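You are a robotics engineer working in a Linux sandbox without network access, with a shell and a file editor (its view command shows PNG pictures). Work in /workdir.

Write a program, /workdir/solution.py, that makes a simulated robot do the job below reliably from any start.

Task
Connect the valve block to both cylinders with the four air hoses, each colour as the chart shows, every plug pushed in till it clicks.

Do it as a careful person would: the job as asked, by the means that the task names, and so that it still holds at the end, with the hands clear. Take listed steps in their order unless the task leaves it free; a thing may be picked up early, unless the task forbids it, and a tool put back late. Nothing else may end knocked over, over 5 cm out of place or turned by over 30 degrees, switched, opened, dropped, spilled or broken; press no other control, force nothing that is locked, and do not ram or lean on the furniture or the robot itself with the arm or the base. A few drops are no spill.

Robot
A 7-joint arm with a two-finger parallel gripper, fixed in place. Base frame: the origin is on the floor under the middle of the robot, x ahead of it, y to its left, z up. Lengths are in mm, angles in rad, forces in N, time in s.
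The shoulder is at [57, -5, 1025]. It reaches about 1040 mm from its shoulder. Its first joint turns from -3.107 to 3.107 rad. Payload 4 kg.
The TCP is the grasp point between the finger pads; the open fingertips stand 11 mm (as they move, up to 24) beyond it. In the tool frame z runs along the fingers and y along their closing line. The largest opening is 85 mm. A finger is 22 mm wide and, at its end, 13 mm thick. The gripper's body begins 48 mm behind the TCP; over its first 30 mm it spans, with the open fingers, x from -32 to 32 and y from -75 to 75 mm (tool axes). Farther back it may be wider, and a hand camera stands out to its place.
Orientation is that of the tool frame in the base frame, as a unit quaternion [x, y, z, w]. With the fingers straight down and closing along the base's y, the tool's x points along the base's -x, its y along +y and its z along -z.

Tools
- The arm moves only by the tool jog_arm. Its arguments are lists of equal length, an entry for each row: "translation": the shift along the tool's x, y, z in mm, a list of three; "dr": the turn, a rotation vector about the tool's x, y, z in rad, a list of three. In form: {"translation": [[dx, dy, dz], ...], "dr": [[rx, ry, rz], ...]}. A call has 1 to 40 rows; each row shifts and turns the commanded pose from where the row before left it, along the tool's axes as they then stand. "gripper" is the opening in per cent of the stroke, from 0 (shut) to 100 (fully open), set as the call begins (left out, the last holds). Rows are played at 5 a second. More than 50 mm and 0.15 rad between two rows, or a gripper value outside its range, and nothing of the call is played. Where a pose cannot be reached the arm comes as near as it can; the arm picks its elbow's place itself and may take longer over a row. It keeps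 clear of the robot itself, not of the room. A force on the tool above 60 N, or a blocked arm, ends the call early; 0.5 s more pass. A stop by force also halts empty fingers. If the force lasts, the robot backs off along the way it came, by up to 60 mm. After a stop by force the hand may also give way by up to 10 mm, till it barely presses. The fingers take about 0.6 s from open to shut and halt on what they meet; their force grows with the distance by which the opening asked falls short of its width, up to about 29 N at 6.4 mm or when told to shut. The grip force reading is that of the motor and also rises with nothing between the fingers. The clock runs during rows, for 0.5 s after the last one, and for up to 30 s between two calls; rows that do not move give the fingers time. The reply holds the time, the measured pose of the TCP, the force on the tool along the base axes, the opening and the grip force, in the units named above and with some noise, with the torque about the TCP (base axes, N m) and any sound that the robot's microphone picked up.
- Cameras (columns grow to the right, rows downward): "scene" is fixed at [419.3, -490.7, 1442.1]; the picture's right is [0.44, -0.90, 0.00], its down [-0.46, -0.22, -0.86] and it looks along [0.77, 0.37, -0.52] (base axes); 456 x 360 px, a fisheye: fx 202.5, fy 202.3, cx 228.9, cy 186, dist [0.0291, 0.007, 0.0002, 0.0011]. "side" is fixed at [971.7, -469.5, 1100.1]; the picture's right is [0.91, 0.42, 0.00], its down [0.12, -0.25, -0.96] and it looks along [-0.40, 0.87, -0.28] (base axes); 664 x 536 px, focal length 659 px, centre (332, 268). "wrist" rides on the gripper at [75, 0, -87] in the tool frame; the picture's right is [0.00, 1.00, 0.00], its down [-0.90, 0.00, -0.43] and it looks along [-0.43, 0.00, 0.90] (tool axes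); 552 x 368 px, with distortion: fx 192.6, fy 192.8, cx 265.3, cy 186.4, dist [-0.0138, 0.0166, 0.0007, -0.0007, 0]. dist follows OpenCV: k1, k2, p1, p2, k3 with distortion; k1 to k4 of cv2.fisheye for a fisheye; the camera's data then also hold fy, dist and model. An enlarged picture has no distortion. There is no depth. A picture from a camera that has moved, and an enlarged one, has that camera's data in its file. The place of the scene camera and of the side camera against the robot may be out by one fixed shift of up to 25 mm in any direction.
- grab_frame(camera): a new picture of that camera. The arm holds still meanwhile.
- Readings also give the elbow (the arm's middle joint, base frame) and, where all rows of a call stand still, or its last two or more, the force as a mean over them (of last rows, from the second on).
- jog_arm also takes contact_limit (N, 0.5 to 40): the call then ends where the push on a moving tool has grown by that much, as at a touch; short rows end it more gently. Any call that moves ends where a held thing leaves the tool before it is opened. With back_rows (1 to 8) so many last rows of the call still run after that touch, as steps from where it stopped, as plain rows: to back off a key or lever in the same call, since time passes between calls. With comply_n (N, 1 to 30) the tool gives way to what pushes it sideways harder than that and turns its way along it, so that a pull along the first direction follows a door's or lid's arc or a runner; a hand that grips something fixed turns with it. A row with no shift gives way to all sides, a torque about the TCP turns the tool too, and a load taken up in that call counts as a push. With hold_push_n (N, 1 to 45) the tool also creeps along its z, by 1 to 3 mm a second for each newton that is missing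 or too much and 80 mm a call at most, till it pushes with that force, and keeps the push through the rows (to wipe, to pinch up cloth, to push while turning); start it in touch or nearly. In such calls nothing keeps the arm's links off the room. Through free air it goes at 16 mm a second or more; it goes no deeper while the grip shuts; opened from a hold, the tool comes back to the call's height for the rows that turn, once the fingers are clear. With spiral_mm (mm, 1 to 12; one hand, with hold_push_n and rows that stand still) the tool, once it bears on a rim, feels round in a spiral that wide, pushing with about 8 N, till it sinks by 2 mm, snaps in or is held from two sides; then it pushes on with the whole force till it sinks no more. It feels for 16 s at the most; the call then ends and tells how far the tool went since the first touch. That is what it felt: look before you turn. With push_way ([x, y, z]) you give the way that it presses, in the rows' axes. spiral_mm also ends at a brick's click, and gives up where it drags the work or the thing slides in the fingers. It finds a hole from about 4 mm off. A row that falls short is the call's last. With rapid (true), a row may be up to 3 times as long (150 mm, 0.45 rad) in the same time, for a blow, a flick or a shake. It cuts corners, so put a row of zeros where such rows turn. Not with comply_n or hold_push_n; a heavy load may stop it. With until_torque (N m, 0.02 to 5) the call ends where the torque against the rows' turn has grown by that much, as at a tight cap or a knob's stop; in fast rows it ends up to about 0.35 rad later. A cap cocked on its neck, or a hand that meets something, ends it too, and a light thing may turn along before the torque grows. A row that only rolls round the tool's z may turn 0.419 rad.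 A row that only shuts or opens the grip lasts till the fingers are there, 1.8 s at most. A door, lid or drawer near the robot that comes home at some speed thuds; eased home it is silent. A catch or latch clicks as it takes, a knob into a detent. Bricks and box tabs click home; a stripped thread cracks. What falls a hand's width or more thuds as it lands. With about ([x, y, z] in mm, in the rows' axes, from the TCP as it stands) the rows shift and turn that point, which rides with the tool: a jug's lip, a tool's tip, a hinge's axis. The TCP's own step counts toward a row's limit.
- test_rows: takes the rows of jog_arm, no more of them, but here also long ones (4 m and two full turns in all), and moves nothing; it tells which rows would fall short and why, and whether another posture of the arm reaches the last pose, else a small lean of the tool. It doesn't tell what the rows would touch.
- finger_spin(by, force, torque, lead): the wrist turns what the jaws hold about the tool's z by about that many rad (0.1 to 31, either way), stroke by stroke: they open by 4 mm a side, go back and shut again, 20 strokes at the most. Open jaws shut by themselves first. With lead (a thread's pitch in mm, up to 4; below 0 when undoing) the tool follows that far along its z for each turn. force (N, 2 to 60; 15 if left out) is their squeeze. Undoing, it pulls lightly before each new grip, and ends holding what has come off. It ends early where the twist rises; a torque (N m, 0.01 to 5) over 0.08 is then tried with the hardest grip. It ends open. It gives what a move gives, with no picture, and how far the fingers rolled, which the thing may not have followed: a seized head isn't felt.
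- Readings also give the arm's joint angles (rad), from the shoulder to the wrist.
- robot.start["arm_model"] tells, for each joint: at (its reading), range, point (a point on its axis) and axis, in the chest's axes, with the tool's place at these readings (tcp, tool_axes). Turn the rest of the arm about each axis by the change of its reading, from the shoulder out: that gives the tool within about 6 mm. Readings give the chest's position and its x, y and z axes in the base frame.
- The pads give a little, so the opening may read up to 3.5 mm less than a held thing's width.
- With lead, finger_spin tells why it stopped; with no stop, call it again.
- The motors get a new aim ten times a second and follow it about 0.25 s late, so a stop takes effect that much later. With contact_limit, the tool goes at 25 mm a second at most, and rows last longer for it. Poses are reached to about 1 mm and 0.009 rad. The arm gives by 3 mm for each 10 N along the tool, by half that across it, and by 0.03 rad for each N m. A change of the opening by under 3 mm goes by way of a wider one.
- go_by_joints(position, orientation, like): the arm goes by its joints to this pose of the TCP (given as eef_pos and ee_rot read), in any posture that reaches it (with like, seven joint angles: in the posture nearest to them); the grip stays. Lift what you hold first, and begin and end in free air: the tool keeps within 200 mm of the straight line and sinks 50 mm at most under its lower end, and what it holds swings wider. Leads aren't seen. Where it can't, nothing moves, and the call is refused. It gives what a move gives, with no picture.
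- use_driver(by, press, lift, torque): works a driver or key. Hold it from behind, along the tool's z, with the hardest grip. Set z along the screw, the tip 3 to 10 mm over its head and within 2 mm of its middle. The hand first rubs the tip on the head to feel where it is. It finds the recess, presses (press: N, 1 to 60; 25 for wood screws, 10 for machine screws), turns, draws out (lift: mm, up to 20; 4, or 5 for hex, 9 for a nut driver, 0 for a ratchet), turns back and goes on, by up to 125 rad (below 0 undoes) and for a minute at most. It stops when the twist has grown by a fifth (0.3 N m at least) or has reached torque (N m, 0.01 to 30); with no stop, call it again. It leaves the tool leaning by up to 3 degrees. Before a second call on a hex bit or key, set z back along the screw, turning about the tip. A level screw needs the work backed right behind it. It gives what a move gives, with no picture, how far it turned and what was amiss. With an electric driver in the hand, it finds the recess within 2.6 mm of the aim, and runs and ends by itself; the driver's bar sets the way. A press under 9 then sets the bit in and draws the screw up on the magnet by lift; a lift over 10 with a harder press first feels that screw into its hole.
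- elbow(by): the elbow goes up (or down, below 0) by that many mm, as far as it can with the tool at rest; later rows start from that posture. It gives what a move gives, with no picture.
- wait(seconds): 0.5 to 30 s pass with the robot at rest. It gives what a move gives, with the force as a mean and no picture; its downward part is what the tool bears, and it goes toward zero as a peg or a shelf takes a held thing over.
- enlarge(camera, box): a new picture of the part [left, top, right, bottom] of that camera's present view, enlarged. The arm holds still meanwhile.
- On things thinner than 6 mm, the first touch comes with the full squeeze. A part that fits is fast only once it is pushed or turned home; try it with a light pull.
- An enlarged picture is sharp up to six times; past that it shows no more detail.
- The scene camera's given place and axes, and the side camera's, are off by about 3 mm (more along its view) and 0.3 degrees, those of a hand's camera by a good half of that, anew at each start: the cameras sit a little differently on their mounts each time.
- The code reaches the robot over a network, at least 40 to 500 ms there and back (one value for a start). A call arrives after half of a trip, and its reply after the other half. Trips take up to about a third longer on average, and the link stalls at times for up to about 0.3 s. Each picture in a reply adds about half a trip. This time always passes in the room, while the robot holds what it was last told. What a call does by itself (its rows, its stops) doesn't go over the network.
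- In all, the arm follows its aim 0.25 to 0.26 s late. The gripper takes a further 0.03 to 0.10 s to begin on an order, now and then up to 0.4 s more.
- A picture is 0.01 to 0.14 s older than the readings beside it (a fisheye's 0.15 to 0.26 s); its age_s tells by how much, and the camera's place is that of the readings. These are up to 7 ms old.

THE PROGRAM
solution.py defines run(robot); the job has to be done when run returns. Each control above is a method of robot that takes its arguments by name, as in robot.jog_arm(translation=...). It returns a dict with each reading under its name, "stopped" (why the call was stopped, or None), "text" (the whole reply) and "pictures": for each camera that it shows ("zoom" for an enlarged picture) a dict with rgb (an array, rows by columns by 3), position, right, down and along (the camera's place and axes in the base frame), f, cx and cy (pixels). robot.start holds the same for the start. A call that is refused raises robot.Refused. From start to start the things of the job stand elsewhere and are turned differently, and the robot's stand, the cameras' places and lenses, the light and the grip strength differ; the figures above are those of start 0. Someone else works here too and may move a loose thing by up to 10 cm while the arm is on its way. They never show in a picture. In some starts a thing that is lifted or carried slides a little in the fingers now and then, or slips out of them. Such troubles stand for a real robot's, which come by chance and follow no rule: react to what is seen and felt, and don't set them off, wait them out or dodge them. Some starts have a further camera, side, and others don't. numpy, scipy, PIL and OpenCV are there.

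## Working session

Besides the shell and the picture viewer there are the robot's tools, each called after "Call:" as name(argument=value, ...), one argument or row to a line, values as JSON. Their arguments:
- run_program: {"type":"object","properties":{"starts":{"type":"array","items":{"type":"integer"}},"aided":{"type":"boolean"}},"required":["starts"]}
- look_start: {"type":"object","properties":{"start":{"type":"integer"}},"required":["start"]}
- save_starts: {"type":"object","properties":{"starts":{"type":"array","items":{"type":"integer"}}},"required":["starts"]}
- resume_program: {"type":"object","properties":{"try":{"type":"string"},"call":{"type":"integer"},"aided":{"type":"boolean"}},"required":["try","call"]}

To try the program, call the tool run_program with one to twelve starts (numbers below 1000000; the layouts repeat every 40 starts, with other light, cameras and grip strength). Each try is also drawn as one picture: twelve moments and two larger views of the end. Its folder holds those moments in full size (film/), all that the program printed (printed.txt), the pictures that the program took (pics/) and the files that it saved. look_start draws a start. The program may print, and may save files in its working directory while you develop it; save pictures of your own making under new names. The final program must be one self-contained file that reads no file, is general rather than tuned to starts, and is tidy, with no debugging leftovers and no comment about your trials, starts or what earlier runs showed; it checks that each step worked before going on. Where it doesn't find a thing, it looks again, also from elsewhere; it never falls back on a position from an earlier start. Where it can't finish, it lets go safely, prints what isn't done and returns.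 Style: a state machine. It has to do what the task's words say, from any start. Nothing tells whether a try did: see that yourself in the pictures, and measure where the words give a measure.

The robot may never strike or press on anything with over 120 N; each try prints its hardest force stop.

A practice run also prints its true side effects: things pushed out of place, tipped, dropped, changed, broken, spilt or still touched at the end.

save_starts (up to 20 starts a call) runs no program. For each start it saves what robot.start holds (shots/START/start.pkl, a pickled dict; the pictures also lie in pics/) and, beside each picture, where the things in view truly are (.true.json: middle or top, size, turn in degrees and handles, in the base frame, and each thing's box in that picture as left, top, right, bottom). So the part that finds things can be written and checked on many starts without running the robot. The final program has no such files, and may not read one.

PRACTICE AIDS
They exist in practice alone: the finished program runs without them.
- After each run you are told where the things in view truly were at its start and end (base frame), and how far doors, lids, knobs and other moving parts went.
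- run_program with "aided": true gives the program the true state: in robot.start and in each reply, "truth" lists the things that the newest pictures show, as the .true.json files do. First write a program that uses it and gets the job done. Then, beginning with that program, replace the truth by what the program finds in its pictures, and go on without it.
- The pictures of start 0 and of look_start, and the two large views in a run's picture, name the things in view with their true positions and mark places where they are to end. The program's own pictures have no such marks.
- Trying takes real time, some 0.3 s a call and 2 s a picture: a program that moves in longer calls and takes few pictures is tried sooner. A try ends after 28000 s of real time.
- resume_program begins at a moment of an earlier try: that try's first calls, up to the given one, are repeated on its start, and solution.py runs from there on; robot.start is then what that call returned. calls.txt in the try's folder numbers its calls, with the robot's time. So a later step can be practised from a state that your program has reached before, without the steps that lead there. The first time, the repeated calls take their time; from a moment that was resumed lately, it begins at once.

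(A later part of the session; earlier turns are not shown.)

```bash
cd /workdir && cat src/e_job.py
```

```text
# ---------------------------------------------------------------- the job

class State(enum.Enum):
    FIND_RAIL = enum.auto()
    MEASURE_PORTS = enum.auto()
    READ_CHART = enum.auto()
    SURVEY = enum.auto()
    CHOOSE = enum.auto()
    TRACE_HOSE = enum.auto()
    DRAW_IN = enum.auto()
    EXAMINE = enum.auto()
    GRASP = enum.auto()
    SHIFT = enum.auto()
    HOIST = enum.auto()
    CARRY = enum.auto()
    AIM = enum.auto()
    PUSH = enum.auto()
    PUT_DOWN = enum.auto()
    LET_GO = enum.auto()
    INSPECT = enum.auto()
    REGRASP = enum.auto()
    PARK = enum.auto()
    DONE = enum.auto()


VIEW_H, HOVER_H, CARRY_H, HANG_H = 280.0, 105.0, 100.0, 485.0
HANG_BACK = 100.0
STAND_OFF, SEATED_GAP = 26.0, 6.0
MOST_TRIES = 12


class Job:
    def __init__(self, robot):
        self.arm = Arm(robot)
        self.kinematics = self.arm.kinematics
        self.table = table_colour(self.arm.wide.rgb)
        self.rail = self.bench = self.wiring = None
        self.tries, self.setbacks = Counter(), Counter()
        self.expected = {}
        self.colour = self.port = self.plug = self.side = self.hold = self.held = self.mouth = None
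        self.misses, self.doubtful, self.confirmed = 0, set(), set()
        self.lookouts = self.look_around()

    def run(self):
        state = State.FIND_RAIL
        while state is not State.DONE:
            trace("==", state.name, self.colour, self.port)  #DEV
            try:
                state = getattr(self, state.name.lower())()
            except self.arm.robot.Refused as why:
                print(f"Refused during {state.name}: {why}")
                state = State.DONE if state is State.PARK else State.PARK

    # ---- helpers

    def pose_at(self, u, w, h, turn=0.0, pitch=0.0):
        heading = self.rail.heading + turn
        return self.kinematics.within_reach(Pose(self.rail.world([u, w, h]), heading, lean_toward(heading, pitch)))

    def at_height(self, pose, h):
        return self.kinematics.within_reach(pose.at_height(self.rail.table + h))

    def aloft(self, pose, h):
        """The pose at a height, turned back as far as the wrist needs it up there."""
        roll, limit = self.kinematics.roll(pose), np.interp(h, (150, 330), (ROLL_LIMIT, JOINT_ROLL))
        return self.at_height(Pose(pose.place, pose.heading - roll + np.clip(roll, -limit, limit)), h)

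    def look_around(self):
        """Pictures of the table from ever new places."""
        arm = self.arm
        ahead, z = self.kinematics.azimuth(arm.tcp), max(arm.tcp[2], 1100.0)
        yield arm.wide
        for radius, side in itertools.product((340, 450), (0, 0.6, -0.6, 1.2, -1.2)):
            place = self.kinematics.shoulder * [1, 1, 0] + radius * level(ahead + side) + z * UP
            if arm.tcp[2] < z - 100:
                arm.move(arm.pose.at_height(z - 100))
            arm.jump(arm.nearest_turn(Pose(place, ahead + side), self.kinematics.roll(arm.pose)))
            arm.move(arm.pose, rest=1)
            yield arm.look("search")

    def open_ports(self, colour):
        return [port for port in self.wiring[colour] if port not in self.bench.seated]

    def to_do(self):
        return [colour for colour in COLOURS if self.open_ports(colour) and self.tries[colour] < MOST_TRIES]

    def tether(self):
        """The port that already holds the other end of the hose in work, if any."""
        return next((port for port in self.wiring[self.colour] if port in self.bench.seated), None)

    def rise(self, h):
        if self.arm.pose.place[2] < self.rail.table + h - 1:
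            self.arm.move(self.at_height(self.arm.pose, h))

    def travel(self, pose):
        """Take the empty hand to a pose high over the table, and get the elbow up on the way."""
        arm, roll = self.arm, self.kinematics.roll
        self.rise(200)
        if abs(arm.reply["joint angles"][2]) > 0.5 or abs(roll(arm.pose) - roll(pose)) > 2.5:
            arm.move(Pose(pose.place, pose.heading - roll(pose) + np.clip(roll(arm.pose), -2.5, 2.5), pose.lean))
            arm.jump(pose)
        return arm.move(arm.nearest_turn(pose, roll(pose)), rest=2, gripper=100)

    def scan(self, w, u=-40.0):
        """Look down on a stretch of the table and note what lies there."""
        self.travel(self.arm.nearest_turn(self.pose_at(u, np.clip(w, -380, 380), VIEW_H, np.pi)))
        picture = self.arm.zoom(self.rail.world([u - 15, w, 0]), 1.5, "over")
        self.bench.update(picture, self.bench.loose_scores(picture, self.table))
        trace("seen", [p for c in COLOURS for p in self.bench.plugs[c]])  #DEV

    def lies_under(self, colour):
        """Whether another loose hose lies across this one."""
        for other in COLOURS:
            places = self.bench.touching(colour, other)
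            if other != colour and len(self.open_ports(other)) == 2 and len(places) > 3:
                picture = self.arm.zoom(places.mean(0), 3.0, "cross")
                scores = self.bench.loose_scores(picture, self.table)
                below, above = (cuts(picture, scores, *pair, self.rail.table) for pair in ((colour, other), (other, colour)))
                trace("cuts", colour, other, below, above)  #DEV
                if below > above:
                    return True
        return False

    def ways(self, colour):
        """Ways to begin a hose, as (cost, colour, plug, port, side to which it is laid out)."""
        bench, ways = self.bench, []
        plugs, loop = bench.plugs[colour][:2], PORT_W[list(self.wiring[colour])]
        buried = [plug for other in COLOURS if other != colour for plug in bench.plugs[other][:len(self.open_ports(other))]
                  if loop.min() - 60 < self.rail.local(plug.place)[1] < loop.max() + 60]
        base = 0.1 * COLOURS.index(colour) + 0.8 * len(buried) + 1.5 * self.lies_under(colour) + 0.5 * self.tries[colour]
        for plug, side in itertools.product(plugs, (-1, 1)):
            grasps = bench.grasps(plug)
            port = min(self.wiring[colour], key=lambda port: side * PORT_W[port])
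            cost = bench.landing_cost(colour, port, side, self.wiring)
            bend = sum(np.sign(np.cross(plug.axis, other.place - plug.place)[2]) for other in plugs)
            ways.append((base + cost + (grasps[0].cost if grasps else 20) + (bend * side < 0), colour, plug, port, side))
            trace("way", ways[-1][:4], base, cost, bend * side)  #DEV
        return ways

    def stand_off(self, heading):
        """The hand's pose with the held plug a little before its port, at the turn nearest to a heading."""
        place = self.rail.ports[self.port] - (PLUG_TIP + STAND_OFF) * self.rail.axes[:, 0] + HOLD_DEPTH * UP
        return Pose(place, heading + wrap(self.rail.heading - heading))

    def swings(self, pose):
        """The turn of the wrist at a pose, and the swing from there to the port, that suit both arm and hose."""
        goal, roll = self.stand_off(pose.heading), self.kinematics.roll
        if self.tether() is None:
            return self.arm.nearest_turn(pose), 0.0
        side = np.sign(self.rail.local(pose.place)[1] - PORT_W[self.tether()])
        natural = wrap(goal.heading - pose.heading + 1.3 * side) - 1.3 * side
        options = []
        for swing, turns in itertools.product((natural, natural - 2 * np.pi * np.sign(natural)), (-1, 0, 1)):
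            start = self.arm.nearest_turn(pose, 2 * np.pi * turns)
            worst = max(abs(roll(start)), abs(roll(Pose(goal.place, start.heading + swing))))
            options.append((worst + 10 * (worst > ROLL_LIMIT) + 3 * (swing != natural), start, swing))
        return min(options, key=lambda option: option[0])[1:]

    def carried(self, *poses, **options):
        """Move with a plug in the hand; tells whether it is still there."""
        self.arm.move(*map(self.kinematics.within_reach, poses), **options)
        return self.arm.gap > 0.6 * self.hold.width

    def look_at_hold(self):
        """Measure how the plug sits between the fingers; returns the picture."""
        arm = self.arm
        picture = arm.zoom(arm.tcp + arm.tool @ [-24, 0, HOLD_DEPTH], 3.6, "held")
        guess = Plug(self.colour, arm.tcp + arm.tool @ self.held.place, arm.tool @ self.held.axis)
        plug = fit_plug(picture, colour_scores(picture.rgb, self.table), guess, [6, 1.5, 3, 0.03, 0.2])
        self.held = Plug(self.colour, (plug.place - arm.tcp) @ arm.tool, plug.axis @ arm.tool, plug.misfit)
        trace("held", self.held.place, self.held.axis * 100, plug.misfit)  #DEV
        note("held", (len(_KEPT) - 1, plug.__dict__))  #DEV
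        return picture

    def depth(self):
        """How far the held plug's tip is inside its port."""
        return (self.arm.tcp + self.arm.tool @ self.held.at(PLUG_TIP) - self.mouth) @ self.rail.axes[:, 0]

    # ---- states

    def find_rail(self):
        self.rail = next(filter(None, map(find_rail, self.lookouts)), None)
        _RAIL[0] = self.rail  #DEV
        return State.MEASURE_PORTS if self.rail else State.PARK

    def measure_ports(self):
        arm, sightings = self.arm, []
        first = arm.nearest_turn(self.pose_at(-80, -130, VIEW_H, 0.5, 0.2), -np.pi + 0.5)
        arm.move(Pose(first.place, arm.pose.heading))
        arm.jump(first)
        for u, w, h, turn, pitch in ((-70, -160, 120, 0.45, 0.2), (-60, 0, 120, 0, 0.45), (-70, 160, 120, -0.3, 0.1)):
            arm.move(arm.nearest_turn(self.pose_at(u, w, h, turn, pitch), self.kinematics.roll(arm.pose)), rest=3)
            if not sightings:
                self.table = table_colour(arm.look("table").rgb)
            picture = arm.zoom(self.rail.world([0, 0.85 * w, PORT_H]), 2.2, "ports")
            sightings.append((picture, find_bores(picture, self.table, self.rail)))
        if sum(len(bores) >= 2 for _, bores in sightings) < 2:
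            return State.FIND_RAIL
        rail, correction, miss = fit_rail(self.rail, sightings)
        if miss > 0.5:
            return State.FIND_RAIL
        self.rail, arm.correction = rail, correction
        self.bench = Bench(self.rail, self.kinematics)
        _RAIL[0] = self.rail  #DEV
        trace("rail", self.rail.origin, self.rail.heading, arm.correction[:3], 1000 * arm.correction[3:], miss)  #DEV
        note("rail", (self.rail.origin, self.rail.heading, arm.correction, self.table))  #DEV
        return State.READ_CHART

    def read_chart(self):
        arm = self.arm
        for w, h, pitch in ((0, 280, 0.8), (-90, 250, 0.9), (90, 250, 0.9), (0, 200, 1.0)):
            arm.move(arm.nearest_turn(self.pose_at(-10, w, h, 0, pitch), self.kinematics.roll(arm.pose)), rest=2)
            picture = arm.look("chart")
            toward = picture.origin + 400 * locate_chart(picture, self.bench.loose_scores(picture, self.table))
            for times in (2.2, 1.7):
                self.wiring = read_wiring(arm.zoom(toward, times, "chartz"), self.rail)
                if self.wiring:
                    trace("wiring", self.wiring)  #DEV
                    return State.SURVEY
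        return State.PARK

    def survey(self):
        self.scan(-330)
        self.scan(330)
        return State.CHOOSE

    def choose(self):
        """Pick the next plug and its port: the free end of a begun hose, else the hose that is easiest to begin."""
        bench, rail = self.bench, self.rail
        todo = self.to_do()
        if self.doubtful or not todo:
            return State.INSPECT
        colour = min(todo, key=lambda colour: (len(self.open_ports(colour)), colour != self.colour))
        likely = [rail.local(plug.place)[1] for plug in bench.plugs[colour][:1]] or self.expected.get(colour, [])
        for w, u in [(w, -40) for w in likely] + list(itertools.product((0, 330, -330), (-40, -110))):
            self.scan(w, u)
            if bench.plugs[colour]:
                break
        else:
            self.colour = colour
            return State.TRACE_HOSE
        if len(self.open_ports(colour)) == 1:
            self.colour, self.plug, self.port = colour, bench.plugs[colour][0], self.open_ports(colour)[0]
        else:
            near = [other for other in todo if any(abs(rail.local(plug.place)[1] - w) < 260 for plug in bench.plugs[other])]
            ways = [way for other in {colour, *near} for way in self.ways(other)]
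            _, self.colour, self.plug, self.port, self.side = min(ways, key=lambda way: way[0])
        self.tries[self.colour] += 1
        return State.EXAMINE

    def trace_hose(self):
        """Follow a hose whose plug doesn't show to where it ends."""
        colour, tether = self.colour, self.tether()
        if tether is not None:
            self.scan(PORT_W[tether])
        self.plug, self.port = self.bench.hidden_plug(colour, tether), self.open_ports(colour)[0]
        self.tries[colour] += 1 if self.plug else 4
        trace("end", self.plug)  #DEV
        if self.plug is None:
            return State.CHOOSE
        return State.DRAW_IN if tether is not None and self.rail.local(self.plug.place)[0] < EDGE_U + 30 else State.EXAMINE

    def draw_in(self):
        """Draw an end that hangs over the edge back onto the table, with the hose running between the fingers."""
        arm, rail, w0 = self.arm, self.rail, PORT_W[self.tether()]
        course = rail.local([place for place, _ in self.bench.course(self.colour, self.tether())])
        u, w, _ = course[np.argmax(course[:, 0] < LANE_U[0])]
        paths = {side: [(u, w), (u, w0 + side * 220), (LAY_U, w0 + side * 375)] for side in (1, -1)}

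        def cost(side):
            places = rail.world([[*place, 0] for place in np.linspace(paths[side][:2], paths[side][1:], 8).reshape(-1, 2)])
            return (0.5 * np.mean(self.bench.distance_to_clutter(places, self.colour) < 25)
                    + 9 * (abs(paths[side][2][1]) > LANE_W) + self.setbacks[self.colour, side])

        side = min(paths, key=cost)
        self.setbacks[self.colour, side] += 1
        self.expected[self.colour] = [w0 + side * RESTING]
        poses = [arm.nearest_turn(self.pose_at(u, w, 26.5, np.pi)) for u, w in paths[side]]
        self.travel(self.at_height(poses[0], 200))
        arm.move(poses[0].shifted(50 * UP), gripper=100 * 30 / FULL_GAP)
        if arm.move(poses[0], step=4, contact_limit=4) or arm.tcp[2] < poses[0].place[2] + 3:
            arm.move(*poses[1:], step=10, contact_limit=8)
        return State.LET_GO

    def examine(self):
        """Look at the plug from close above, and decide how to take it."""
        arm, bench, plug = self.arm, self.bench, self.plug
        for _ in range(3):
            hover = Pose(plug.at(10), heading_of(plug.axis))
            h = next((h for h in np.arange(HOVER_H, VIEW_H, 10) if bench.room(self.at_height(hover, h), FULL_GAP) > 15), VIEW_H)
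            hover, _ = self.swings(self.at_height(hover, h))
            arm.move(self.at_height(hover, max(h, arm.pose.place[2] - self.rail.table - 100)), hover, rest=2)
            picture = arm.zoom(plug.at(-5), 2.8, "plug")
            scores = bench.loose_scores(picture, self.table)
            bench.update(picture, scores)
            near = min(bench.plugs[self.colour], key=lambda other: np.linalg.norm(other.place - plug.place), default=None)
            if near is None or not picture.holds(picture.project(near.place), 10):
                near = bench.hidden_plug(self.colour, self.tether())
            if near is None or not picture.holds(picture.project(near.place), 10):
                return State.CHOOSE
            moved = np.linalg.norm(near.place - plug.place) > 25 or near.axis @ plug.axis < 0.8
            plug = near
            if not moved:
                break
        if not plug.hidden:
            plug = fit_plug(picture, scores, plug, [3, 3, 4, 0.12, 0.15])
        trace("fit", near, plug)  #DEV
        note("plug", (len(_KEPT) - 1, plug.__dict__))  #DEV
        if plug.place[2] < self.rail.table + PLUG_RADIUS + 4:
            plug.place = picture.on_plane(picture.project(plug.place), self.rail.table + PLUG_RADIUS)[0]
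        grasps = bench.grasps(plug)
        if not grasps:
            return State.CHOOSE
        self.plug, self.hold = plug, min(grasps, key=lambda grasp: grasp.cost + self.setbacks[self.colour, grasp.width])
        trace("grasp", self.hold.pose, self.hold.gap, self.hold.width, self.hold.direct, self.hold.cost)  #DEV
        return State.GRASP

    def grasp(self):
        arm, hold = self.arm, self.hold
        self.setbacks[self.colour, hold.width] += 0.7
        pose = self.swings(hold.pose)[0] if hold.direct else arm.nearest_turn(hold.pose)
        if abs(pose.heading - arm.pose.heading) > 0.5:
            self.rise(160)
        arm.move(self.at_height(pose, arm.pose.place[2] - self.rail.table), gripper=100 * hold.gap / FULL_GAP)
        if not arm.move(pose.shifted(50 * UP)) or not arm.settle(pose.shifted(22 * UP), 0.8):
            return State.LET_GO
        low = arm.pose.shifted(-22 * UP)
        if not (arm.move(low.shifted(7 * UP), step=4, contact_limit=4) and arm.move(low, step=2, rest=1, contact_limit=3)):
            arm.move(arm.pose.shifted(0.5 * UP), rest=1)
        short = arm.tcp[2] - pose.place[2]
        if short > 8:
            return State.LET_GO
        arm.grip(0)
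        if not hold.width - 3.8 < arm.gap < hold.width + 4:
            return State.LET_GO
        self.held = Plug(self.colour, np.array([*((self.plug.place - arm.tcp) @ arm.tool * [1, 0, 1])]), self.plug.axis @ arm.tool * [1, 0, 1])
        if not hold.direct or short > 3.5 or arm.gap > hold.width + 0.6:
            return State.SHIFT
        self.misses = self.setbacks[self.colour, hold.width] = 0
        return State.HOIST if self.tether() is None else State.CARRY

    def shift(self):
        """Move a plug that lies badly to a free place nearby."""
        arm = self.arm
        pose = self.bench.free_place(self.plug, arm.pose, self.tether())
        trace("shift", pose)  #DEV
        back = -35 * self.plug.hidden * level(heading_of(self.plug.axis))
        if pose and self.carried(arm.pose.shifted(8 * UP), arm.pose.shifted(back + 28 * UP), pose.shifted(28 * UP),
                                 step=12, turn=0.1, contact_limit=8):
            arm.move(arm.pose.at_height(pose.place[2]), step=3, contact_limit=3)
        return State.LET_GO

    def hoist(self):
        """Lift the whole hose, lay it out straight along the rail, and turn its plug toward the port."""
        arm, rail = self.arm, self.rail
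        start, side, w0 = arm.pose, self.side, PORT_W[self.port]
        u, w, _ = rail.local(start.place + 70 * level(start.heading))
        high = self.aloft(Pose(rail.world([np.clip(u, -140, -40), np.clip(w, -420, 420), 0]), start.heading), HANG_H)
        low = arm.nearest_turn(Pose(rail.world([LAY_U, w0, CARRY_H]), rail.heading - side * np.pi / 2))
        over = low.shifted(side * (TOUCHDOWN - HANG_BACK) * rail.axes[:, 1])
        across = [self.aloft(high.toward(over, part), HANG_H) for part in (0.25, 0.5, 0.75, 1)]
        down = [self.at_height(over.toward(low, part), CARRY_H + 340 * (1 - part ** 1.6)) for part in np.linspace(0, 1, 7)]
        self.bench.forget(self.colour)
        self.expected[self.colour] = [w]
        if not self.carried(start.shifted(30 * UP), start.toward(high, 0.3).at_height(rail.table + 150), high, step=20):
            return State.LET_GO
        self.expected[self.colour] = [w0 + side * RESTING]
        if (self.carried(*across, step=18, turn=0.1, rest=6) and self.carried(*down, step=18)
                and self.carried(self.at_height(self.stand_off(low.heading + side * np.pi / 2), 85), step=15, turn=0.1)):
            return State.AIM
        return State.LET_GO

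    def carry(self):
        """Bring the second plug of a hose to its port."""
        arm = self.arm
        start = arm.pose
        goal = self.stand_off(start.heading + self.swings(start)[1])
        over = self.at_height(goal.shifted(-15 * self.rail.axes[:, 0]), CARRY_H)
        h = CARRY_H
        while h < 200 and min(self.bench.room(self.at_height(start.toward(over, part), h), 15) for part in np.linspace(0, 1, 12)) < 10:
            h += 10
        self.bench.forget(self.colour)
        self.expected[self.colour] = [PORT_W[self.port]]
        if not self.carried(start.shifted(30 * UP), self.at_height(start.toward(over, 0.1), h), self.at_height(over, h), over,
                            step=20, turn=0.1, contact_limit=7):
            return State.LET_GO
        return State.PUT_DOWN if arm.reply["stopped"] else State.AIM

    def aim(self):
        """Hold the plug level before its port, look at both, and line them up."""
        arm, rail = self.arm, self.rail
        inward = rail.axes[:, 0]

        def presenting(mouth, distance):
            pitch = np.clip(np.arcsin(self.held.axis[2]), -0.04, 0.45)
            pose = Pose(mouth, self.stand_off(arm.pose.heading).heading, lean_toward(rail.heading, pitch))
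            return pose.shifted(-distance * inward - pose.rotation.apply(self.held.at(PLUG_TIP)))

        for _ in range(3):
            if not self.carried(presenting(rail.ports[self.port], STAND_OFF), step=15, rest=3):
                return State.LET_GO
            tip = self.held.at(PLUG_TIP)
            picture = self.look_at_hold()
            x, _, z = self.held.place
            if self.held.misfit > 0.55 or not (-9 < x < 5 and z < 21.5 and -0.14 < self.held.axis[2] < 0.5):
                return State.PUT_DOWN
            if np.linalg.norm(self.held.at(PLUG_TIP) - tip) < 1.8:
                break
        self.mouth = rail.ports[self.port]
        bores = find_bores(picture, self.table, rail, 4.0)
        if self.port in bores:
            ray = picture.rays(bores[self.port])[0]
            self.mouth = picture.origin + ray * (ray @ (self.mouth - picture.origin))
        arm.settle(presenting(self.mouth + (0, 1.5, -1.5)[self.misses] * UP, 4.0), 0.6)
        return State.PUSH if arm.gap > 9 else State.LET_GO

    def push(self):
        """Push the plug in till it clicks, and try it with a light pull."""
        arm, inward = self.arm, self.rail.axes[:, 0]
        at_mouth = arm.pose.shifted(-self.depth() * inward)

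        def go(depth, **options):
            return arm.move(at_mouth.shifted(depth * inward), **options)

        for aim in (9, 14, 19, 23, 27)[int(self.depth() > 3):]:
            go(aim, step=2.5, rest=2, contact_limit=10 if aim == 9 else 20)
            clicked = "snap" in str(arm.reply.get("heard"))
            if aim == 9: trace("depth", self.depth())  #DEV
            if clicked or self.depth() < 3 or arm.force @ inward < -29:
                break
            at_mouth = at_mouth.shifted((arm.force - (arm.force @ inward) * inward) * [0.2, 0.2, 0.3])
        deepest = self.depth()
        if clicked:
            go(deepest - 4.5, step=4, rest=3)
            trace("pull", deepest, self.depth(), arm.force @ inward, clicked)  #DEV
            if deepest - self.depth() < 2 and arm.force @ inward > 2:
                go(deepest - 0.5, rest=1)
                self.bench.seated[self.port] = self.colour
                return State.LET_GO
        trace("MISS", deepest, arm.force @ self.rail.axes, clicked)  #DEV
        arm.zoom(self.mouth, 5, "rim")  #DEV
        go(deepest, step=4)
        if not go(-STAND_OFF, step=3, contact_limit=16) or arm.gap < 9:
            go(self.depth() + 2, rest=1)
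            self.doubtful.add(self.port)
            return State.LET_GO
        self.misses += 1
        return State.AIM if self.misses < 3 else State.PUT_DOWN

    def put_down(self):
        """Lay a badly held plug on the table, to take it anew."""
        arm = self.arm
        plug = Plug(self.colour, arm.tcp + arm.tool @ self.held.place, arm.tool @ self.held.axis)
        pose = self.bench.free_place(plug, arm.pose, self.tether())
        if pose:
            self.expected[self.colour] = [self.rail.local(pose.place)[1]]
            pose = pose.at_height(max(pose.place[2], self.rail.table + 25))
            if self.carried(self.at_height(arm.pose, 80), self.at_height(pose, 80), pose.shifted(20 * UP), step=15):
                arm.move(pose, step=3, contact_limit=3)
        return State.LET_GO

    def let_go(self):
        arm = self.arm
        arm.grip(max(arm.gap + 11, 16))
        arm.move(self.kinematics.within_reach(arm.pose.shifted(45 * UP)), step=15)
        return State.CHOOSE

    def inspect(self):
        """Look whether each plug that has clicked is still home, and whether a doubtful one sticks in its port."""
        arm, rail, seated = self.arm, self.rail, self.bench.seated
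        colours = {port: colour for colour, ports in self.wiring.items() for port in ports}
        self.confirmed = set()
        for group in ((0, 1), (2, 3, 4, 5), (6, 7)):
            ports, w = [port for port in group if port in seated or port in self.doubtful], PORT_W[list(group)].mean()
            if not ports:
                continue
            self.travel(arm.nearest_turn(self.pose_at(-50, w, 190, np.pi)))
            picture = arm.zoom(rail.world([-15, w, PORT_H]), 3.0, "seat")
            scores = colour_scores(picture.rgb, self.table)
            for port in ports:
                plug = plug_in_port(picture, scores, rail, port, colours[port])
                trace("seat", port, plug)  #DEV
                if plug and port in seated and rail.local(plug.at(SLEEVE_FRONT))[0] > -SEATED_GAP:
                    self.confirmed.add(port)
                    continue
                seated.pop(port, None)
                self.doubtful.discard(port)
                if plug and self.tries[plug.colour] < MOST_TRIES:
                    self.colour, self.port, self.plug = plug.colour, port, plug
                    return State.REGRASP
        return State.CHOOSE if self.to_do() else State.PARK

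    def regrasp(self):
        """Take hold of a plug that sticks half in its port."""
        arm = self.arm
        self.tries[self.colour] += 3
        pose = arm.nearest_turn(Pose(self.plug.at(-2) + HOLD_DEPTH * UP, self.rail.heading))
        self.travel(self.at_height(pose, 200))
        arm.move(pose.shifted(35 * UP), gripper=100 * 25 / FULL_GAP)
        arm.settle(pose.shifted(28 * UP), 0.8)
        if arm.move(arm.pose.shifted(-28 * UP), step=4, rest=1, contact_limit=4):
            arm.grip(0)
        if not 11 < arm.gap < 16.5:
            self.doubtful.add(self.port)
            return State.LET_GO
        self.held = Plug(self.colour, (self.plug.place - arm.tcp) @ arm.tool, self.plug.axis @ arm.tool)
        self.mouth, self.misses = self.rail.ports[self.port], 0
        return State.PUSH

    def park(self):
        """Leave the hand open and clear, and tell what isn't done."""
        if self.bench:
            self.arm.grip(self.arm.gap + 11)
            self.rise(VIEW_H)
        if not self.wiring:
            print("Not done: nothing is connected; the", "chart could not be read." if self.bench else "ports were not found.")
            return State.DONE
        missing = [f"{colour} hose to {PORT_NAMES[port]}" for colour, ports in self.wiring.items()
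                   for port in ports if port not in self.confirmed]
        print("Not done: " + ", ".join(missing) if missing else "All four hoses are connected as the chart shows.")
        print(list(self.tries.values()))  #DEV
        return State.DONE


def run(robot):
    Job(robot).run()
```

```bash
cd /workdir && cat src/b_plug.py src/d_plan.py
```

```text
# ---------------------------------------------------------------- plugs

# A plug's axis points to its nipple and starts at the grasp point in the coloured sleeve.
# Each part is given as (place along the axis, radius) pairs.
NIPPLE = ((18.0, 3.45), (30.5, 3.45), (31.8, 2.15))
SLEEVE = ((-7.2, 6.7), (-6.6, 7.3), (17.4, 7.3), (18.0, 6.7))
TAIL = ((-15.2, 3.5), (-7.2, 5.0))
STUB = ((-25.0, 3.6), (-14.2, 3.0))
PLUG_RADIUS, SLEEVE_FRONT, PLUG_TIP, PLUG_END = 7.5, 18.0, 32.0, -16.0


@dataclass
class Plug:
    colour: str
    place: np.ndarray
    axis: np.ndarray
    misfit: float = 0.0
    hidden: bool = False

    def at(self, along):
        return self.place + along * self.axis


def patch(along, across):
    return np.array(list(itertools.product(along, across)), float)


def spot_plugs(picture, scores, colour, z):
    """Plugs of a colour that lie at about height z: a thick sleeve, a bare nipple ahead, a hose behind."""
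    own, brass = np.clip(scores[colour], 0, 1), np.clip(scores["yellow"] / 0.8, 0, 1)
    either = np.maximum(own, brass)
    depth = ndimage.distance_transform_edt(ndimage.median_filter(own, 3) > 0.4)
    pixels = np.argwhere(depth >= 2)[:, ::-1]
    if not len(pixels):
        return []
    places = picture.on_plane(pixels, z)
    scale = (places - picture.origin) @ picture.axes[:, 2] / picture.matrix[0, 0]
    places = places[(depth[pixels[:, 1], pixels[:, 0]] * scale > 4.5) & (scale > 0) & (scale < 3)]
    places = places[np.unique(np.round(places[:, :2] / 2), axis=0, return_index=True)[1]][:1500]
    headings = np.linspace(-np.pi, np.pi, 48, endpoint=False)
    axes = np.array([level(heading) for heading in headings])
    sides = unit(np.cross(axes, (places - picture.origin)[:, None]))

    def mean(image, points):
        spots = places[:, None, None] + points[:, :1] * axes[:, None] + points[:, 1:] * sides[:, :, None]
        columns, rows = np.moveaxis(picture.project(spots), -1, 0)
        return ndimage.map_coordinates(image, [rows, columns], order=1)

    sleeve = mean(own, patch((-6, -1, 4, 9, 14), (-5, 0, 5))).mean(2)
    beside = mean(own, patch((-4, 4, 12), (-11, 11))).mean(2)
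    shoulders = mean(own, patch((-15, 24, 29), (-7.5, 7.5))).mean(2)
    nipple = mean(brass, patch((23, 26, 29), (0,))).mean(2)
    beyond = mean(either, patch((39, 44), (-5, -2.5, 0, 2.5, 5))).mean(2)
    hose = mean(either, patch((-13, -19, -25), (-4, -2, 0, 2, 4))).reshape(len(places), len(axes), 3, 5).max(3).mean(2)
    tinted = mean(own, patch((23, 26, 29), (0,))).mean(2) * (colour != "yellow")
    misfit = 1.7 - sleeve + 0.5 * (beside + shoulders + beyond + tinted) - 0.4 * nipple - 0.3 * hose
    plugs = []
    while misfit.size and misfit.min() < 0.62:
        k, turn = np.unravel_index(misfit.argmin(), misfit.shape)
        plugs.append(Plug(colour, places[k], axes[turn], float(misfit.min())))
        offsets = places[:, None] + 4.5 * axes - plugs[-1].at(4.5)
        along = np.clip(offsets @ axes[turn], -10, 10)
        misfit[np.linalg.norm(offsets - along[..., None] * axes[turn], axis=2) < 11] = np.inf
    return plugs


def frame_of(axis):
    side = unit(np.cross(UP, axis))
    return np.column_stack([axis, side, np.cross(axis, side)])


def plug_outline(picture, place, frame):
    """A plug's outline in the picture: its points in the plug's frame, their normals, and which are the sleeve's."""
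    angles = np.linspace(0, 2 * np.pi, 40, endpoint=False)
    hulls = []
    for part in (SLEEVE, NIPPLE, TAIL, STUB):
        points = np.array([[s, r * np.cos(a), r * np.sin(a)] for s, r in part for a in angles])
        pixels = picture.project(place + points @ frame.T).astype(np.float32)
        order = cv2.convexHull(pixels, returnPoints=False).ravel()
        hulls.append((points[order], pixels[order]))
    outline = []
    for k, (points, _) in enumerate(hulls[:3]):
        closed = np.vstack([points, points[:1]])
        walked = np.append(0, np.cumsum(np.linalg.norm(np.diff(closed, axis=0), axis=1)))
        steps = np.arange(0, walked[-1], (1.0, 0.5, 0.8)[k])
        even = np.column_stack([np.interp(steps, walked, closed[:, i]) for i in range(3)])
        pixels = picture.project(place + even @ frame.T)
        tangents = unit(np.roll(pixels, -1, axis=0) - np.roll(pixels, 1, axis=0))
        for point, pixel, (dx, dy) in zip(even, pixels, tangents):
            if all(cv2.pointPolygonTest(hull, tuple(pixel), True) < -1.5 for j, (_, hull) in enumerate(hulls) if j != k):
                outline.append([*point, dy, -dx, k == 0])
    outline = np.array(outline)
    return outline[:, :3], outline[:, 3:5], outline[:, 5] > 0


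def sample(image, pixels):
    return cv2.remap(image, pixels.astype(np.float32), None, cv2.INTER_LINEAR)


def sharpest_edges(picture, pixels, normals, span):
    """Where the colour changes fastest within a span along each normal, and how much that is to be trusted."""
    offsets = np.arange(-span, span + 0.01, 0.25)
    colours = sample(cv2.GaussianBlur(picture.rgb.astype(np.float32), (0, 0), 0.9),
                     pixels[:, None] + offsets[:, None] * normals[:, None])
    change = np.linalg.norm(np.gradient(colours, 0.25, axis=1), axis=2)
    peak = np.maximum(change - 0.7 * change.max(1, keepdims=True), 1e-9)
    inner = (change.argmax(1) > 0) & (change.argmax(1) < len(offsets) - 1)
    return pixels + (peak @ offsets / peak.sum(1))[:, None] * normals, inner * np.clip(change.max(1) / 15, 0, 1)


def fit_plug(picture, scores, guess, doubt):
    """Fit a plug's outline to the picture: a random search for the best contrast, then onto the edges.

    doubt is how far the guess may be off: along, sideways, upward, in heading and in slope.
    """
    start, doubt = frame_of(guess.axis), np.array(doubt)
    scale = (guess.place - picture.origin) @ picture.axes[:, 2] / picture.matrix[0, 0]
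    own, brass = (np.clip((scores[colour] - 0.25) / 0.45, 0, 1) for colour in (guess.colour, "yellow"))

    def pose(x):
        return guess.place + x[..., :3] @ start.T, start @ Rotation.from_euler("ZY", x[..., 3:]).as_matrix()

    def pixels(x):
        place, frame = pose(x)
        return picture.project(place[..., None, :] + outline @ np.swapaxes(frame, -1, -2))

    def contrast(trials, reach):
        spots, across = pixels(trials), reach / scale * normals
        blurred = (cv2.GaussianBlur(image, (0, 0), 0.5 * reach / scale) for image in (own, brass))
        return np.where(sleeve, *(sample(image, spots - across) - sample(image, spots + across) for image in blurred))

    random, results = np.random.default_rng(0), []
    for width, coarse in ((0.3, 1.0), (0.7, 1.8), (1.0, 3.0)):
        x, spread = np.zeros(5), np.diag(width * doubt) ** 2
        for reach in np.maximum(np.linspace(coarse, 0.4, 10), 0.8):
            outline, normals, sleeve = plug_outline(picture, *pose(x))
            trials = random.multivariate_normal(x, spread, 400)
            cost = 0.003 * np.sum((trials / doubt) ** 2, axis=1) - contrast(trials, reach).mean(1)
            best = trials[np.argsort(cost)[:30]]
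            x, spread = best.mean(0), 2 * np.cov(best.T)
        results.append((cost.min() + 0.005 * np.sum((x / doubt) ** 2), x))
    x = min(results, key=lambda result: result[0])[1]
    for span in (0.9, 0.6):
        outline, normals, sleeve = plug_outline(picture, *pose(x))
        edges, trust = sharpest_edges(picture, pixels(x), normals, max(span / scale, 2))
        trust *= np.clip(contrast(x[None], 1.2)[0] / 0.6, 0, 1)
        x = least_squares(lambda y: np.append(scale * trust * np.sum((pixels(y) - edges) * normals, axis=1), 0.5 * y / doubt),
                          x, loss="cauchy", f_scale=0.25, x_scale=doubt, max_nfev=25).x
    place, frame = pose(x)
    return Plug(guess.colour, place, frame[:, 0], float(1 - contrast(x[None], 1.2).mean()))


def plug_in_port(picture, scores, rail, port, colour):
    """The plug of this colour that sticks in a port, from where its sleeve begins; None if there is none."""
    along, across = np.arange(-56, 0, 0.5), np.arange(-10, 10.1, 0.5)
    spots = rail.ports[port] + patch(along, across) @ rail.axes[:, :2].T
    widths = 0.5 * np.sum(sample(scores[colour], picture.project(spots).reshape(len(along), -1, 2)) > 0.45, axis=1)
    thick = np.clip((widths - 10.5) / 3, 0, 1)
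    first = max(range(12, 76), key=lambda k: thick[k:k + 12].mean() - thick[k - 12:k].mean() + thick[k:k + 36].mean())
    if widths[first:first + 36].mean() < 8:
        return None
    return Plug(colour, rail.ports[port] + (along[first] - SLEEVE[0][0]) * rail.axes[:, 0], rail.axes[:, 0])


# ---------------------------------------------------------------- the chart and the hoses

def locate_chart(picture, scores):
    """The direction in which all four colours show close together."""
    near = [ndimage.gaussian_filter((score > 0.55).astype(float), 14) for score in scores.values()]
    return picture.rays(np.unravel_index(np.argmax(np.min(near, axis=0)), near[0].shape)[::-1])[0]


def read_wiring(picture, rail):
    """The two ports of each colour, from the chart's row of eight coloured dots; None if it doesn't show."""
    middle = picture.rgb[90:-90, 140:-140].reshape(-1, 3)
    scores = colour_scores(picture.rgb, np.median(middle[middle.sum(1) >= np.median(middle.sum(1))], axis=0))
    dots = []
    for index, colour in enumerate(COLOURS):
        depth = ndimage.gaussian_filter(ndimage.distance_transform_edt(scores[colour] > 0.45), 0.8)
        peaks = np.argwhere((depth == ndimage.maximum_filter(depth, 11)) & (depth > 2))
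        peaks = peaks[np.argsort(-depth[tuple(peaks.T)])]
        peaks = [p for k, p in enumerate(peaks) if not k or np.linalg.norm(peaks[:k] - p, axis=1).min() > 8]
        dots += [(column, row, depth[row, column], index) for row, column in peaks[:7]]
    dots = np.reshape(dots, (-1, 4))
    best, least = None, np.inf
    for first, last in itertools.combinations(dots, 2):
        length = np.linalg.norm(last[:2] - first[:2])
        if length < 100:
            continue
        way = (last[:2] - first[:2]) / length
        along, off = ((dots[:, :2] - first[:2]) @ [[way[0], -way[1]], [way[1], way[0]]]).T
        inside = (np.abs(off) < 0.012 * length) & (along > -1) & (along < length + 1)
        row, gaps = dots[inside], np.diff(np.sort(along[inside]))
        if sorted(row[:, 3]) == [0, 0, 1, 1, 2, 2, 3, 3] and gaps.max() < 3 * gaps.min() and off[inside].std() < least:
            best, least = row, off[inside].std()
    if best is None:
        return None
    rays = picture.rays(best[:, :2]) @ rail.axes
    order = best[np.argsort(-np.arctan2(rays[:, 1], rays[:, 0])), 3]
    wiring = {colour: tuple(np.flatnonzero(order == index).tolist()) for index, colour in enumerate(COLOURS)}
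    return wiring if all(sum("VALVE" in PORT_NAMES[port] for port in ports) == 1 for ports in wiring.values()) else None


def cuts(picture, scores, under, over, z):
    """At how many places one hose is cut in two by another that lies across it."""
    width = 4.5 * picture.matrix[0, 0] / np.linalg.norm(picture.on_plane(picture.size / 2, z) - picture.origin)
    own = ((scores[under] > 0.5) & (scores[under] > scores[over])).astype(np.uint8)
    for plug in spot_plugs(picture, scores, under, z + PLUG_RADIUS):
        cv2.line(own, *picture.project([plug.at(0), plug.at(-20)]).astype(int).tolist(), 1, int(2 * width))
    labels, _ = ndimage.label(own, np.ones((3, 3)))
    labels[np.bincount(labels.ravel())[labels] < width ** 2] = 0
    size = 2 * int(width) + 1
    highest = ndimage.maximum_filter(labels, size)
    lowest = ndimage.minimum_filter(np.where(labels, labels, labels.max() + 1), size)
    return ndimage.label((lowest < highest) & (scores[over] > 0.6))[1]

# ---------------------------------------------------------------- planning

HOLD_DEPTH, HOSE_WIDTH = 17.0, 4.5
FINGER_THICKNESS, FINGER_WIDTH = 13.0, 22.0
CHART_BOX = np.array([[150, -400, 0], [500, 400, 280]])
# The strip of table in front of the rail on which plugs are put down, and the table's edge.
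LANE_U, LANE_W, EDGE_U = (-160.0, -50.0), 470.0, -220.0
# A hose is laid out along LAY_U. Its far plug touches down that far to the side of the port, and comes to rest nearer.
LAY_U, TOUCHDOWN, RESTING = -82.0, 340.0, 250.0


@dataclass
class Grasp:
    """A way to take a plug. Only a direct one, on the sleeve with the camera behind it, lets it be plugged in."""
    pose: Pose
    gap: float
    width: float
    direct: bool
    cost: float


class Bench:
    """What is known about the table: the rail, the seated plugs, and where loose hoses were last seen."""

    def __init__(self, rail, kinematics):
        self.rail, self.kinematics = rail, kinematics
        self.seated = {}
        self.points = {colour: np.zeros((0, 3)) for colour in COLOURS}
        self.plugs = {colour: [] for colour in COLOURS}

    def obstacles(self):
        plugs = [[[-36, PORT_W[port] - 8, PORT_H - 8], [0, PORT_W[port] + 8, PORT_H + 8]] for port in self.seated]
        return np.concatenate([RAIL_BOXES, np.reshape(plugs, (-1, 2, 3))])

    def room(self, pose, gap):
        """The distance between the hand and the nearest fixed thing."""
        points = self.rail.local(pose.place + pose.rotation.apply(hand_points(gap)))
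        return clearance(points, np.concatenate([self.obstacles(), [CHART_BOX]]))

    def loose_scores(self, picture, table):
        free = ~self.rail.silhouette(picture, self.obstacles())
        return {colour: score * free for colour, score in colour_scores(picture.rgb, table).items()}

    def update(self, picture, scores):
        """Replace what is known about the part of the table that the picture shows above the fingers."""
        rail = self.rail

        def shown(points, margin):
            u, w, _ = rail.local(points).T
            return picture.holds(picture.project(points), margin) & (u > EDGE_U - 50) & (u < 150) & (np.abs(w) < 640)

        for colour in COLOURS:
            pixels = np.argwhere(ndimage.median_filter(scores[colour], 3) > 0.5)[:, ::-1]
            points = picture.on_plane(pixels, rail.table + HOSE_WIDTH) if len(pixels) else np.zeros((0, 3))
            points = np.unique(np.round(points[shown(points, 0)]), axis=0)
            self.points[colour] = np.vstack([self.points[colour][~shown(self.points[colour], 0)], points])
            fresh = [plug for plug in spot_plugs(picture, scores, colour, rail.table + PLUG_RADIUS) if shown(plug.place, 10)]
            old = [plug for plug in self.plugs[colour] if not shown(plug.place, 10)
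                   and all(np.linalg.norm(plug.place - other.place) > 15 for other in fresh)]
            self.plugs[colour] = sorted(fresh + old, key=lambda plug: plug.misfit)

    def forget(self, colour):
        self.points[colour], self.plugs[colour] = np.zeros((0, 3)), []

    def touching(self, one, other):
        """The places where two hoses come close."""
        if not len(self.points[one]) or not len(self.points[other]):
            return np.zeros((0, 3))
        return self.points[one][cKDTree(self.points[other]).query(self.points[one])[0] < 4]

    def clutter(self, plug):
        """Points of all that lies near a plug, but for the plug itself, and which of them are on other plugs."""
        points = np.vstack(list(self.points.values()))
        points = points[np.linalg.norm(points - plug.place, axis=1) < 260]
        points = points[~covered(points, plug, 2.5)]
        thick = np.zeros(len(points), bool)
        for other in itertools.chain(*self.plugs.values()):
            if np.linalg.norm(other.place - plug.place) > 10:
                thick |= covered(points, other, 1.0)
        return points, thick

    def follow(self, colour, place, way):
        """Places along a hose, each with its direction there, from a place onward and across short gaps."""
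        own, steps = self.points[colour], []
        place = np.append(place[:2], self.rail.table + HOSE_WIDTH)
        while len(steps) < 70:
            patches = (own[np.linalg.norm(own - place - reach * way, axis=1) < 3 + reach / 3] for reach in (7, 14, 21, 28))
            ahead = next((patch.mean(0) for patch in patches if len(patch) >= 6), None)
            if ahead is None:
                break
            own = own[np.linalg.norm(own - place, axis=1) > 6]
            way, place = unit((way + unit(ahead - place)) * [1, 1, 0]), ahead
            steps.append((place, way))
        return steps

    def course(self, colour, tether):
        """The visible course of a hose, from the port that holds it, if any."""
        own = self.points[colour]
        if not len(own):
            return []
        anchor = self.rail.world([-60, 0 if tether is None else PORT_W[tether], 0])
        first = own[np.linalg.norm(own - anchor, axis=1).argmin()]
        return max((self.follow(colour, first, level(self.rail.heading + turn)) for turn in (np.pi, 2, -2, 0)), key=len)

    def hidden_plug(self, colour, tether):
        """A plug that doesn't show, taken to be where its hose ends; None if the hose doesn't show either."""
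        course = self.course(colour, tether)
        if len(course) < 8:
            return None
        place, way = course[-1][0], unit(course[-1][0] - course[-6][0])
        return Plug(colour, place - 10 * way, way, hidden=True)

    def holds_on(self, plug):
        """Places at which to take a plug, as (place, heading, width, cost): sleeve, nipple, or the hose behind."""
        heading, holds = heading_of(plug.axis), []
        if not plug.hidden:
            holds += [(plug.at(along), heading, 2 * PLUG_RADIUS, 0.03 * abs(along)) for along in (0, 3, -3, -6)]
            holds.append((plug.at(PLUG_TIP), heading, 7.0, 1.0))
        first = 3 if plug.hidden else 1
        for k, (place, way) in enumerate(self.follow(plug.colour, plug.at(PLUG_END), -level(heading))[first:first + 14:2]):
            holds.append((place - HOSE_WIDTH / 2 * UP, heading_of(-way), HOSE_WIDTH, 1.15 + 0.1 * k))
        return holds

    def grasps(self, plug):
        """All ways to take a plug, the best first."""
        points, thick = self.clutter(plug)
        grasps = []
        for place, heading, width, cost in self.holds_on(plug):
            along, across, _ = ((points - place) @ frame_of(level(heading))).T
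            beside = (np.abs(along) < FINGER_WIDTH / 2 + 1) & (np.abs(across) > width / 2 + 2)
            plays, crowded = [], False
            for side in (1, -1):
                free, free_of_plugs = (np.min(side * across[beside & kind & (side * across > 0)], initial=99) - width / 2
                                       for kind in (True, thick))
                if free < FINGER_THICKNESS + 3:
                    cost += 2.0 if free_of_plugs > FINGER_THICKNESS + 3 else 6.0
                    crowded |= free < FINGER_THICKNESS - 2
                plays.append(np.clip((free - FINGER_THICKNESS) / 2, 2.0, 7.0))
            gap = width + sum(plays)
            middle = place + (plays[0] - plays[1]) / 2 * level(heading + np.pi / 2)
            middle[2] = max(middle[2] + HOLD_DEPTH, self.rail.table + 24.5) - 0.7 * (width < 15)
            for turn in (0, np.pi):
                pose = self.kinematics.within_reach(Pose(middle, heading + turn))
                lean = np.linalg.norm(pose.lean)
                direct = width == 15 and not turn and not crowded and lean < 0.03
                pose = pose.shifted(-HOLD_DEPTH * (pose.rotation.apply(UP) + UP) + 12 * lean * UP)
                room = self.room(pose, gap)
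                if room > 1.5:
                    grasps.append(Grasp(pose, gap, width, direct, cost + 0.6 * (not direct) + 0.1 * (turn > 0) + 2 * lean
                                        + 0.02 * (7 - min(plays)) + 0.15 * max(7 - room, 0)))
        return sorted(grasps, key=lambda grasp: grasp.cost)

    def distance_to_clutter(self, places, but=None):
        points = np.vstack([[[0, 0, 0]]] + [points for colour, points in self.points.items() if colour != but])
        return cKDTree(points[:, :2]).query(np.asarray(places)[..., :2])[0]

    def free_place(self, plug, hand, tether):
        """The hand's pose that puts a held plug down nearby, where it can be taken directly.

        tether is the port that holds the hose's other end, if any.
        """
        rail, points = self.rail, self.clutter(plug)[0]
        along, across, _ = ((points - plug.place) @ frame_of(plug.axis)).T
        tree = cKDTree(np.vstack([[0, 0], points[(along > 0) | (along < -90) | (np.abs(across) > 6)][:, :2]]))
        options = []
        for du, dw, turn in itertools.product(range(-140, 141, 20), range(-200, 201, 20), (0, 0.5, -0.5, 1, -1, 1.5, -1.5)):
            place, heading = plug.place + rail.axes @ [du, dw, 0], heading_of(plug.axis) + turn
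            u, w, _ = rail.local(place)
            if LANE_U[0] < u < LANE_U[1] + 50 * (abs(w) > 300) and abs(w) < LANE_W:
                near = tree.query([(place + s * level(heading))[:2] for s in (-10, 5, 25)])[0].min()
                slack = 370 - np.linalg.norm(place - rail.ports[tether]) if tether is not None else 0
                options.append((np.hypot(du, dw) / 60 + abs(turn) + max(32 - near, 0) / 3 + max(-slack, 0) / 10, place, turn))
        for _, place, turn in sorted(options, key=lambda option: option[0]):
            place[2] = rail.table + PLUG_RADIUS
            again = Pose(place + HOLD_DEPTH * UP, heading_of(plug.axis) + turn)
            spin = Rotation.from_rotvec(turn * UP)
            pose = Pose(place + spin.apply(hand.place - plug.place), hand.heading + turn, spin.apply(hand.lean))
            if (self.kinematics.stretch(again) < -25 and self.kinematics.stretch(pose) < 0
                    and abs(self.kinematics.roll(pose)) < ROLL_LIMIT
                    and self.room(again, 30) > 14 and self.room(pose, 30) > 4):
                return pose
        return None

    def landing_cost(self, colour, port, side, wiring):
        """How badly the far plug would lie if a hose is laid out from a port toward a side."""
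        loops = [PORT_W[list(ports)] for ports in wiring.values() if all(p in self.seated for p in ports)]
        strands = np.ravel([0.7 * loop + 0.3 * loop.mean() for loop in loops])
        first, last = PORT_W[port] + side * np.array([TOUCHDOWN, RESTING])
        places = self.rail.world([[LAY_U, first, 0], [LAY_U - 25, last, 0]])
        return (np.sum(np.maximum(80 - np.abs(strands - last), 0)) / 25
                + np.maximum(70 - self.distance_to_clutter(places, colour), 0) @ [0.02, 0.05]
                + max(self.kinematics.stretch(Pose(places[1], 0)) + 40, 0) / 20)


def covered(points, plug, margin):
    """Which points of the table lie under a plug as seen from above."""
    along, across, _ = ((points - plug.place) @ frame_of(level(heading_of(plug.axis)))).T
    radius = np.where((along > -9 - 2 * margin) & (along < SLEEVE_FRONT + 2 * margin), PLUG_RADIUS, 4.5)
    return (along > PLUG_END - margin) & (along < PLUG_TIP + 2 * margin) & (np.abs(across) < radius + margin)
```

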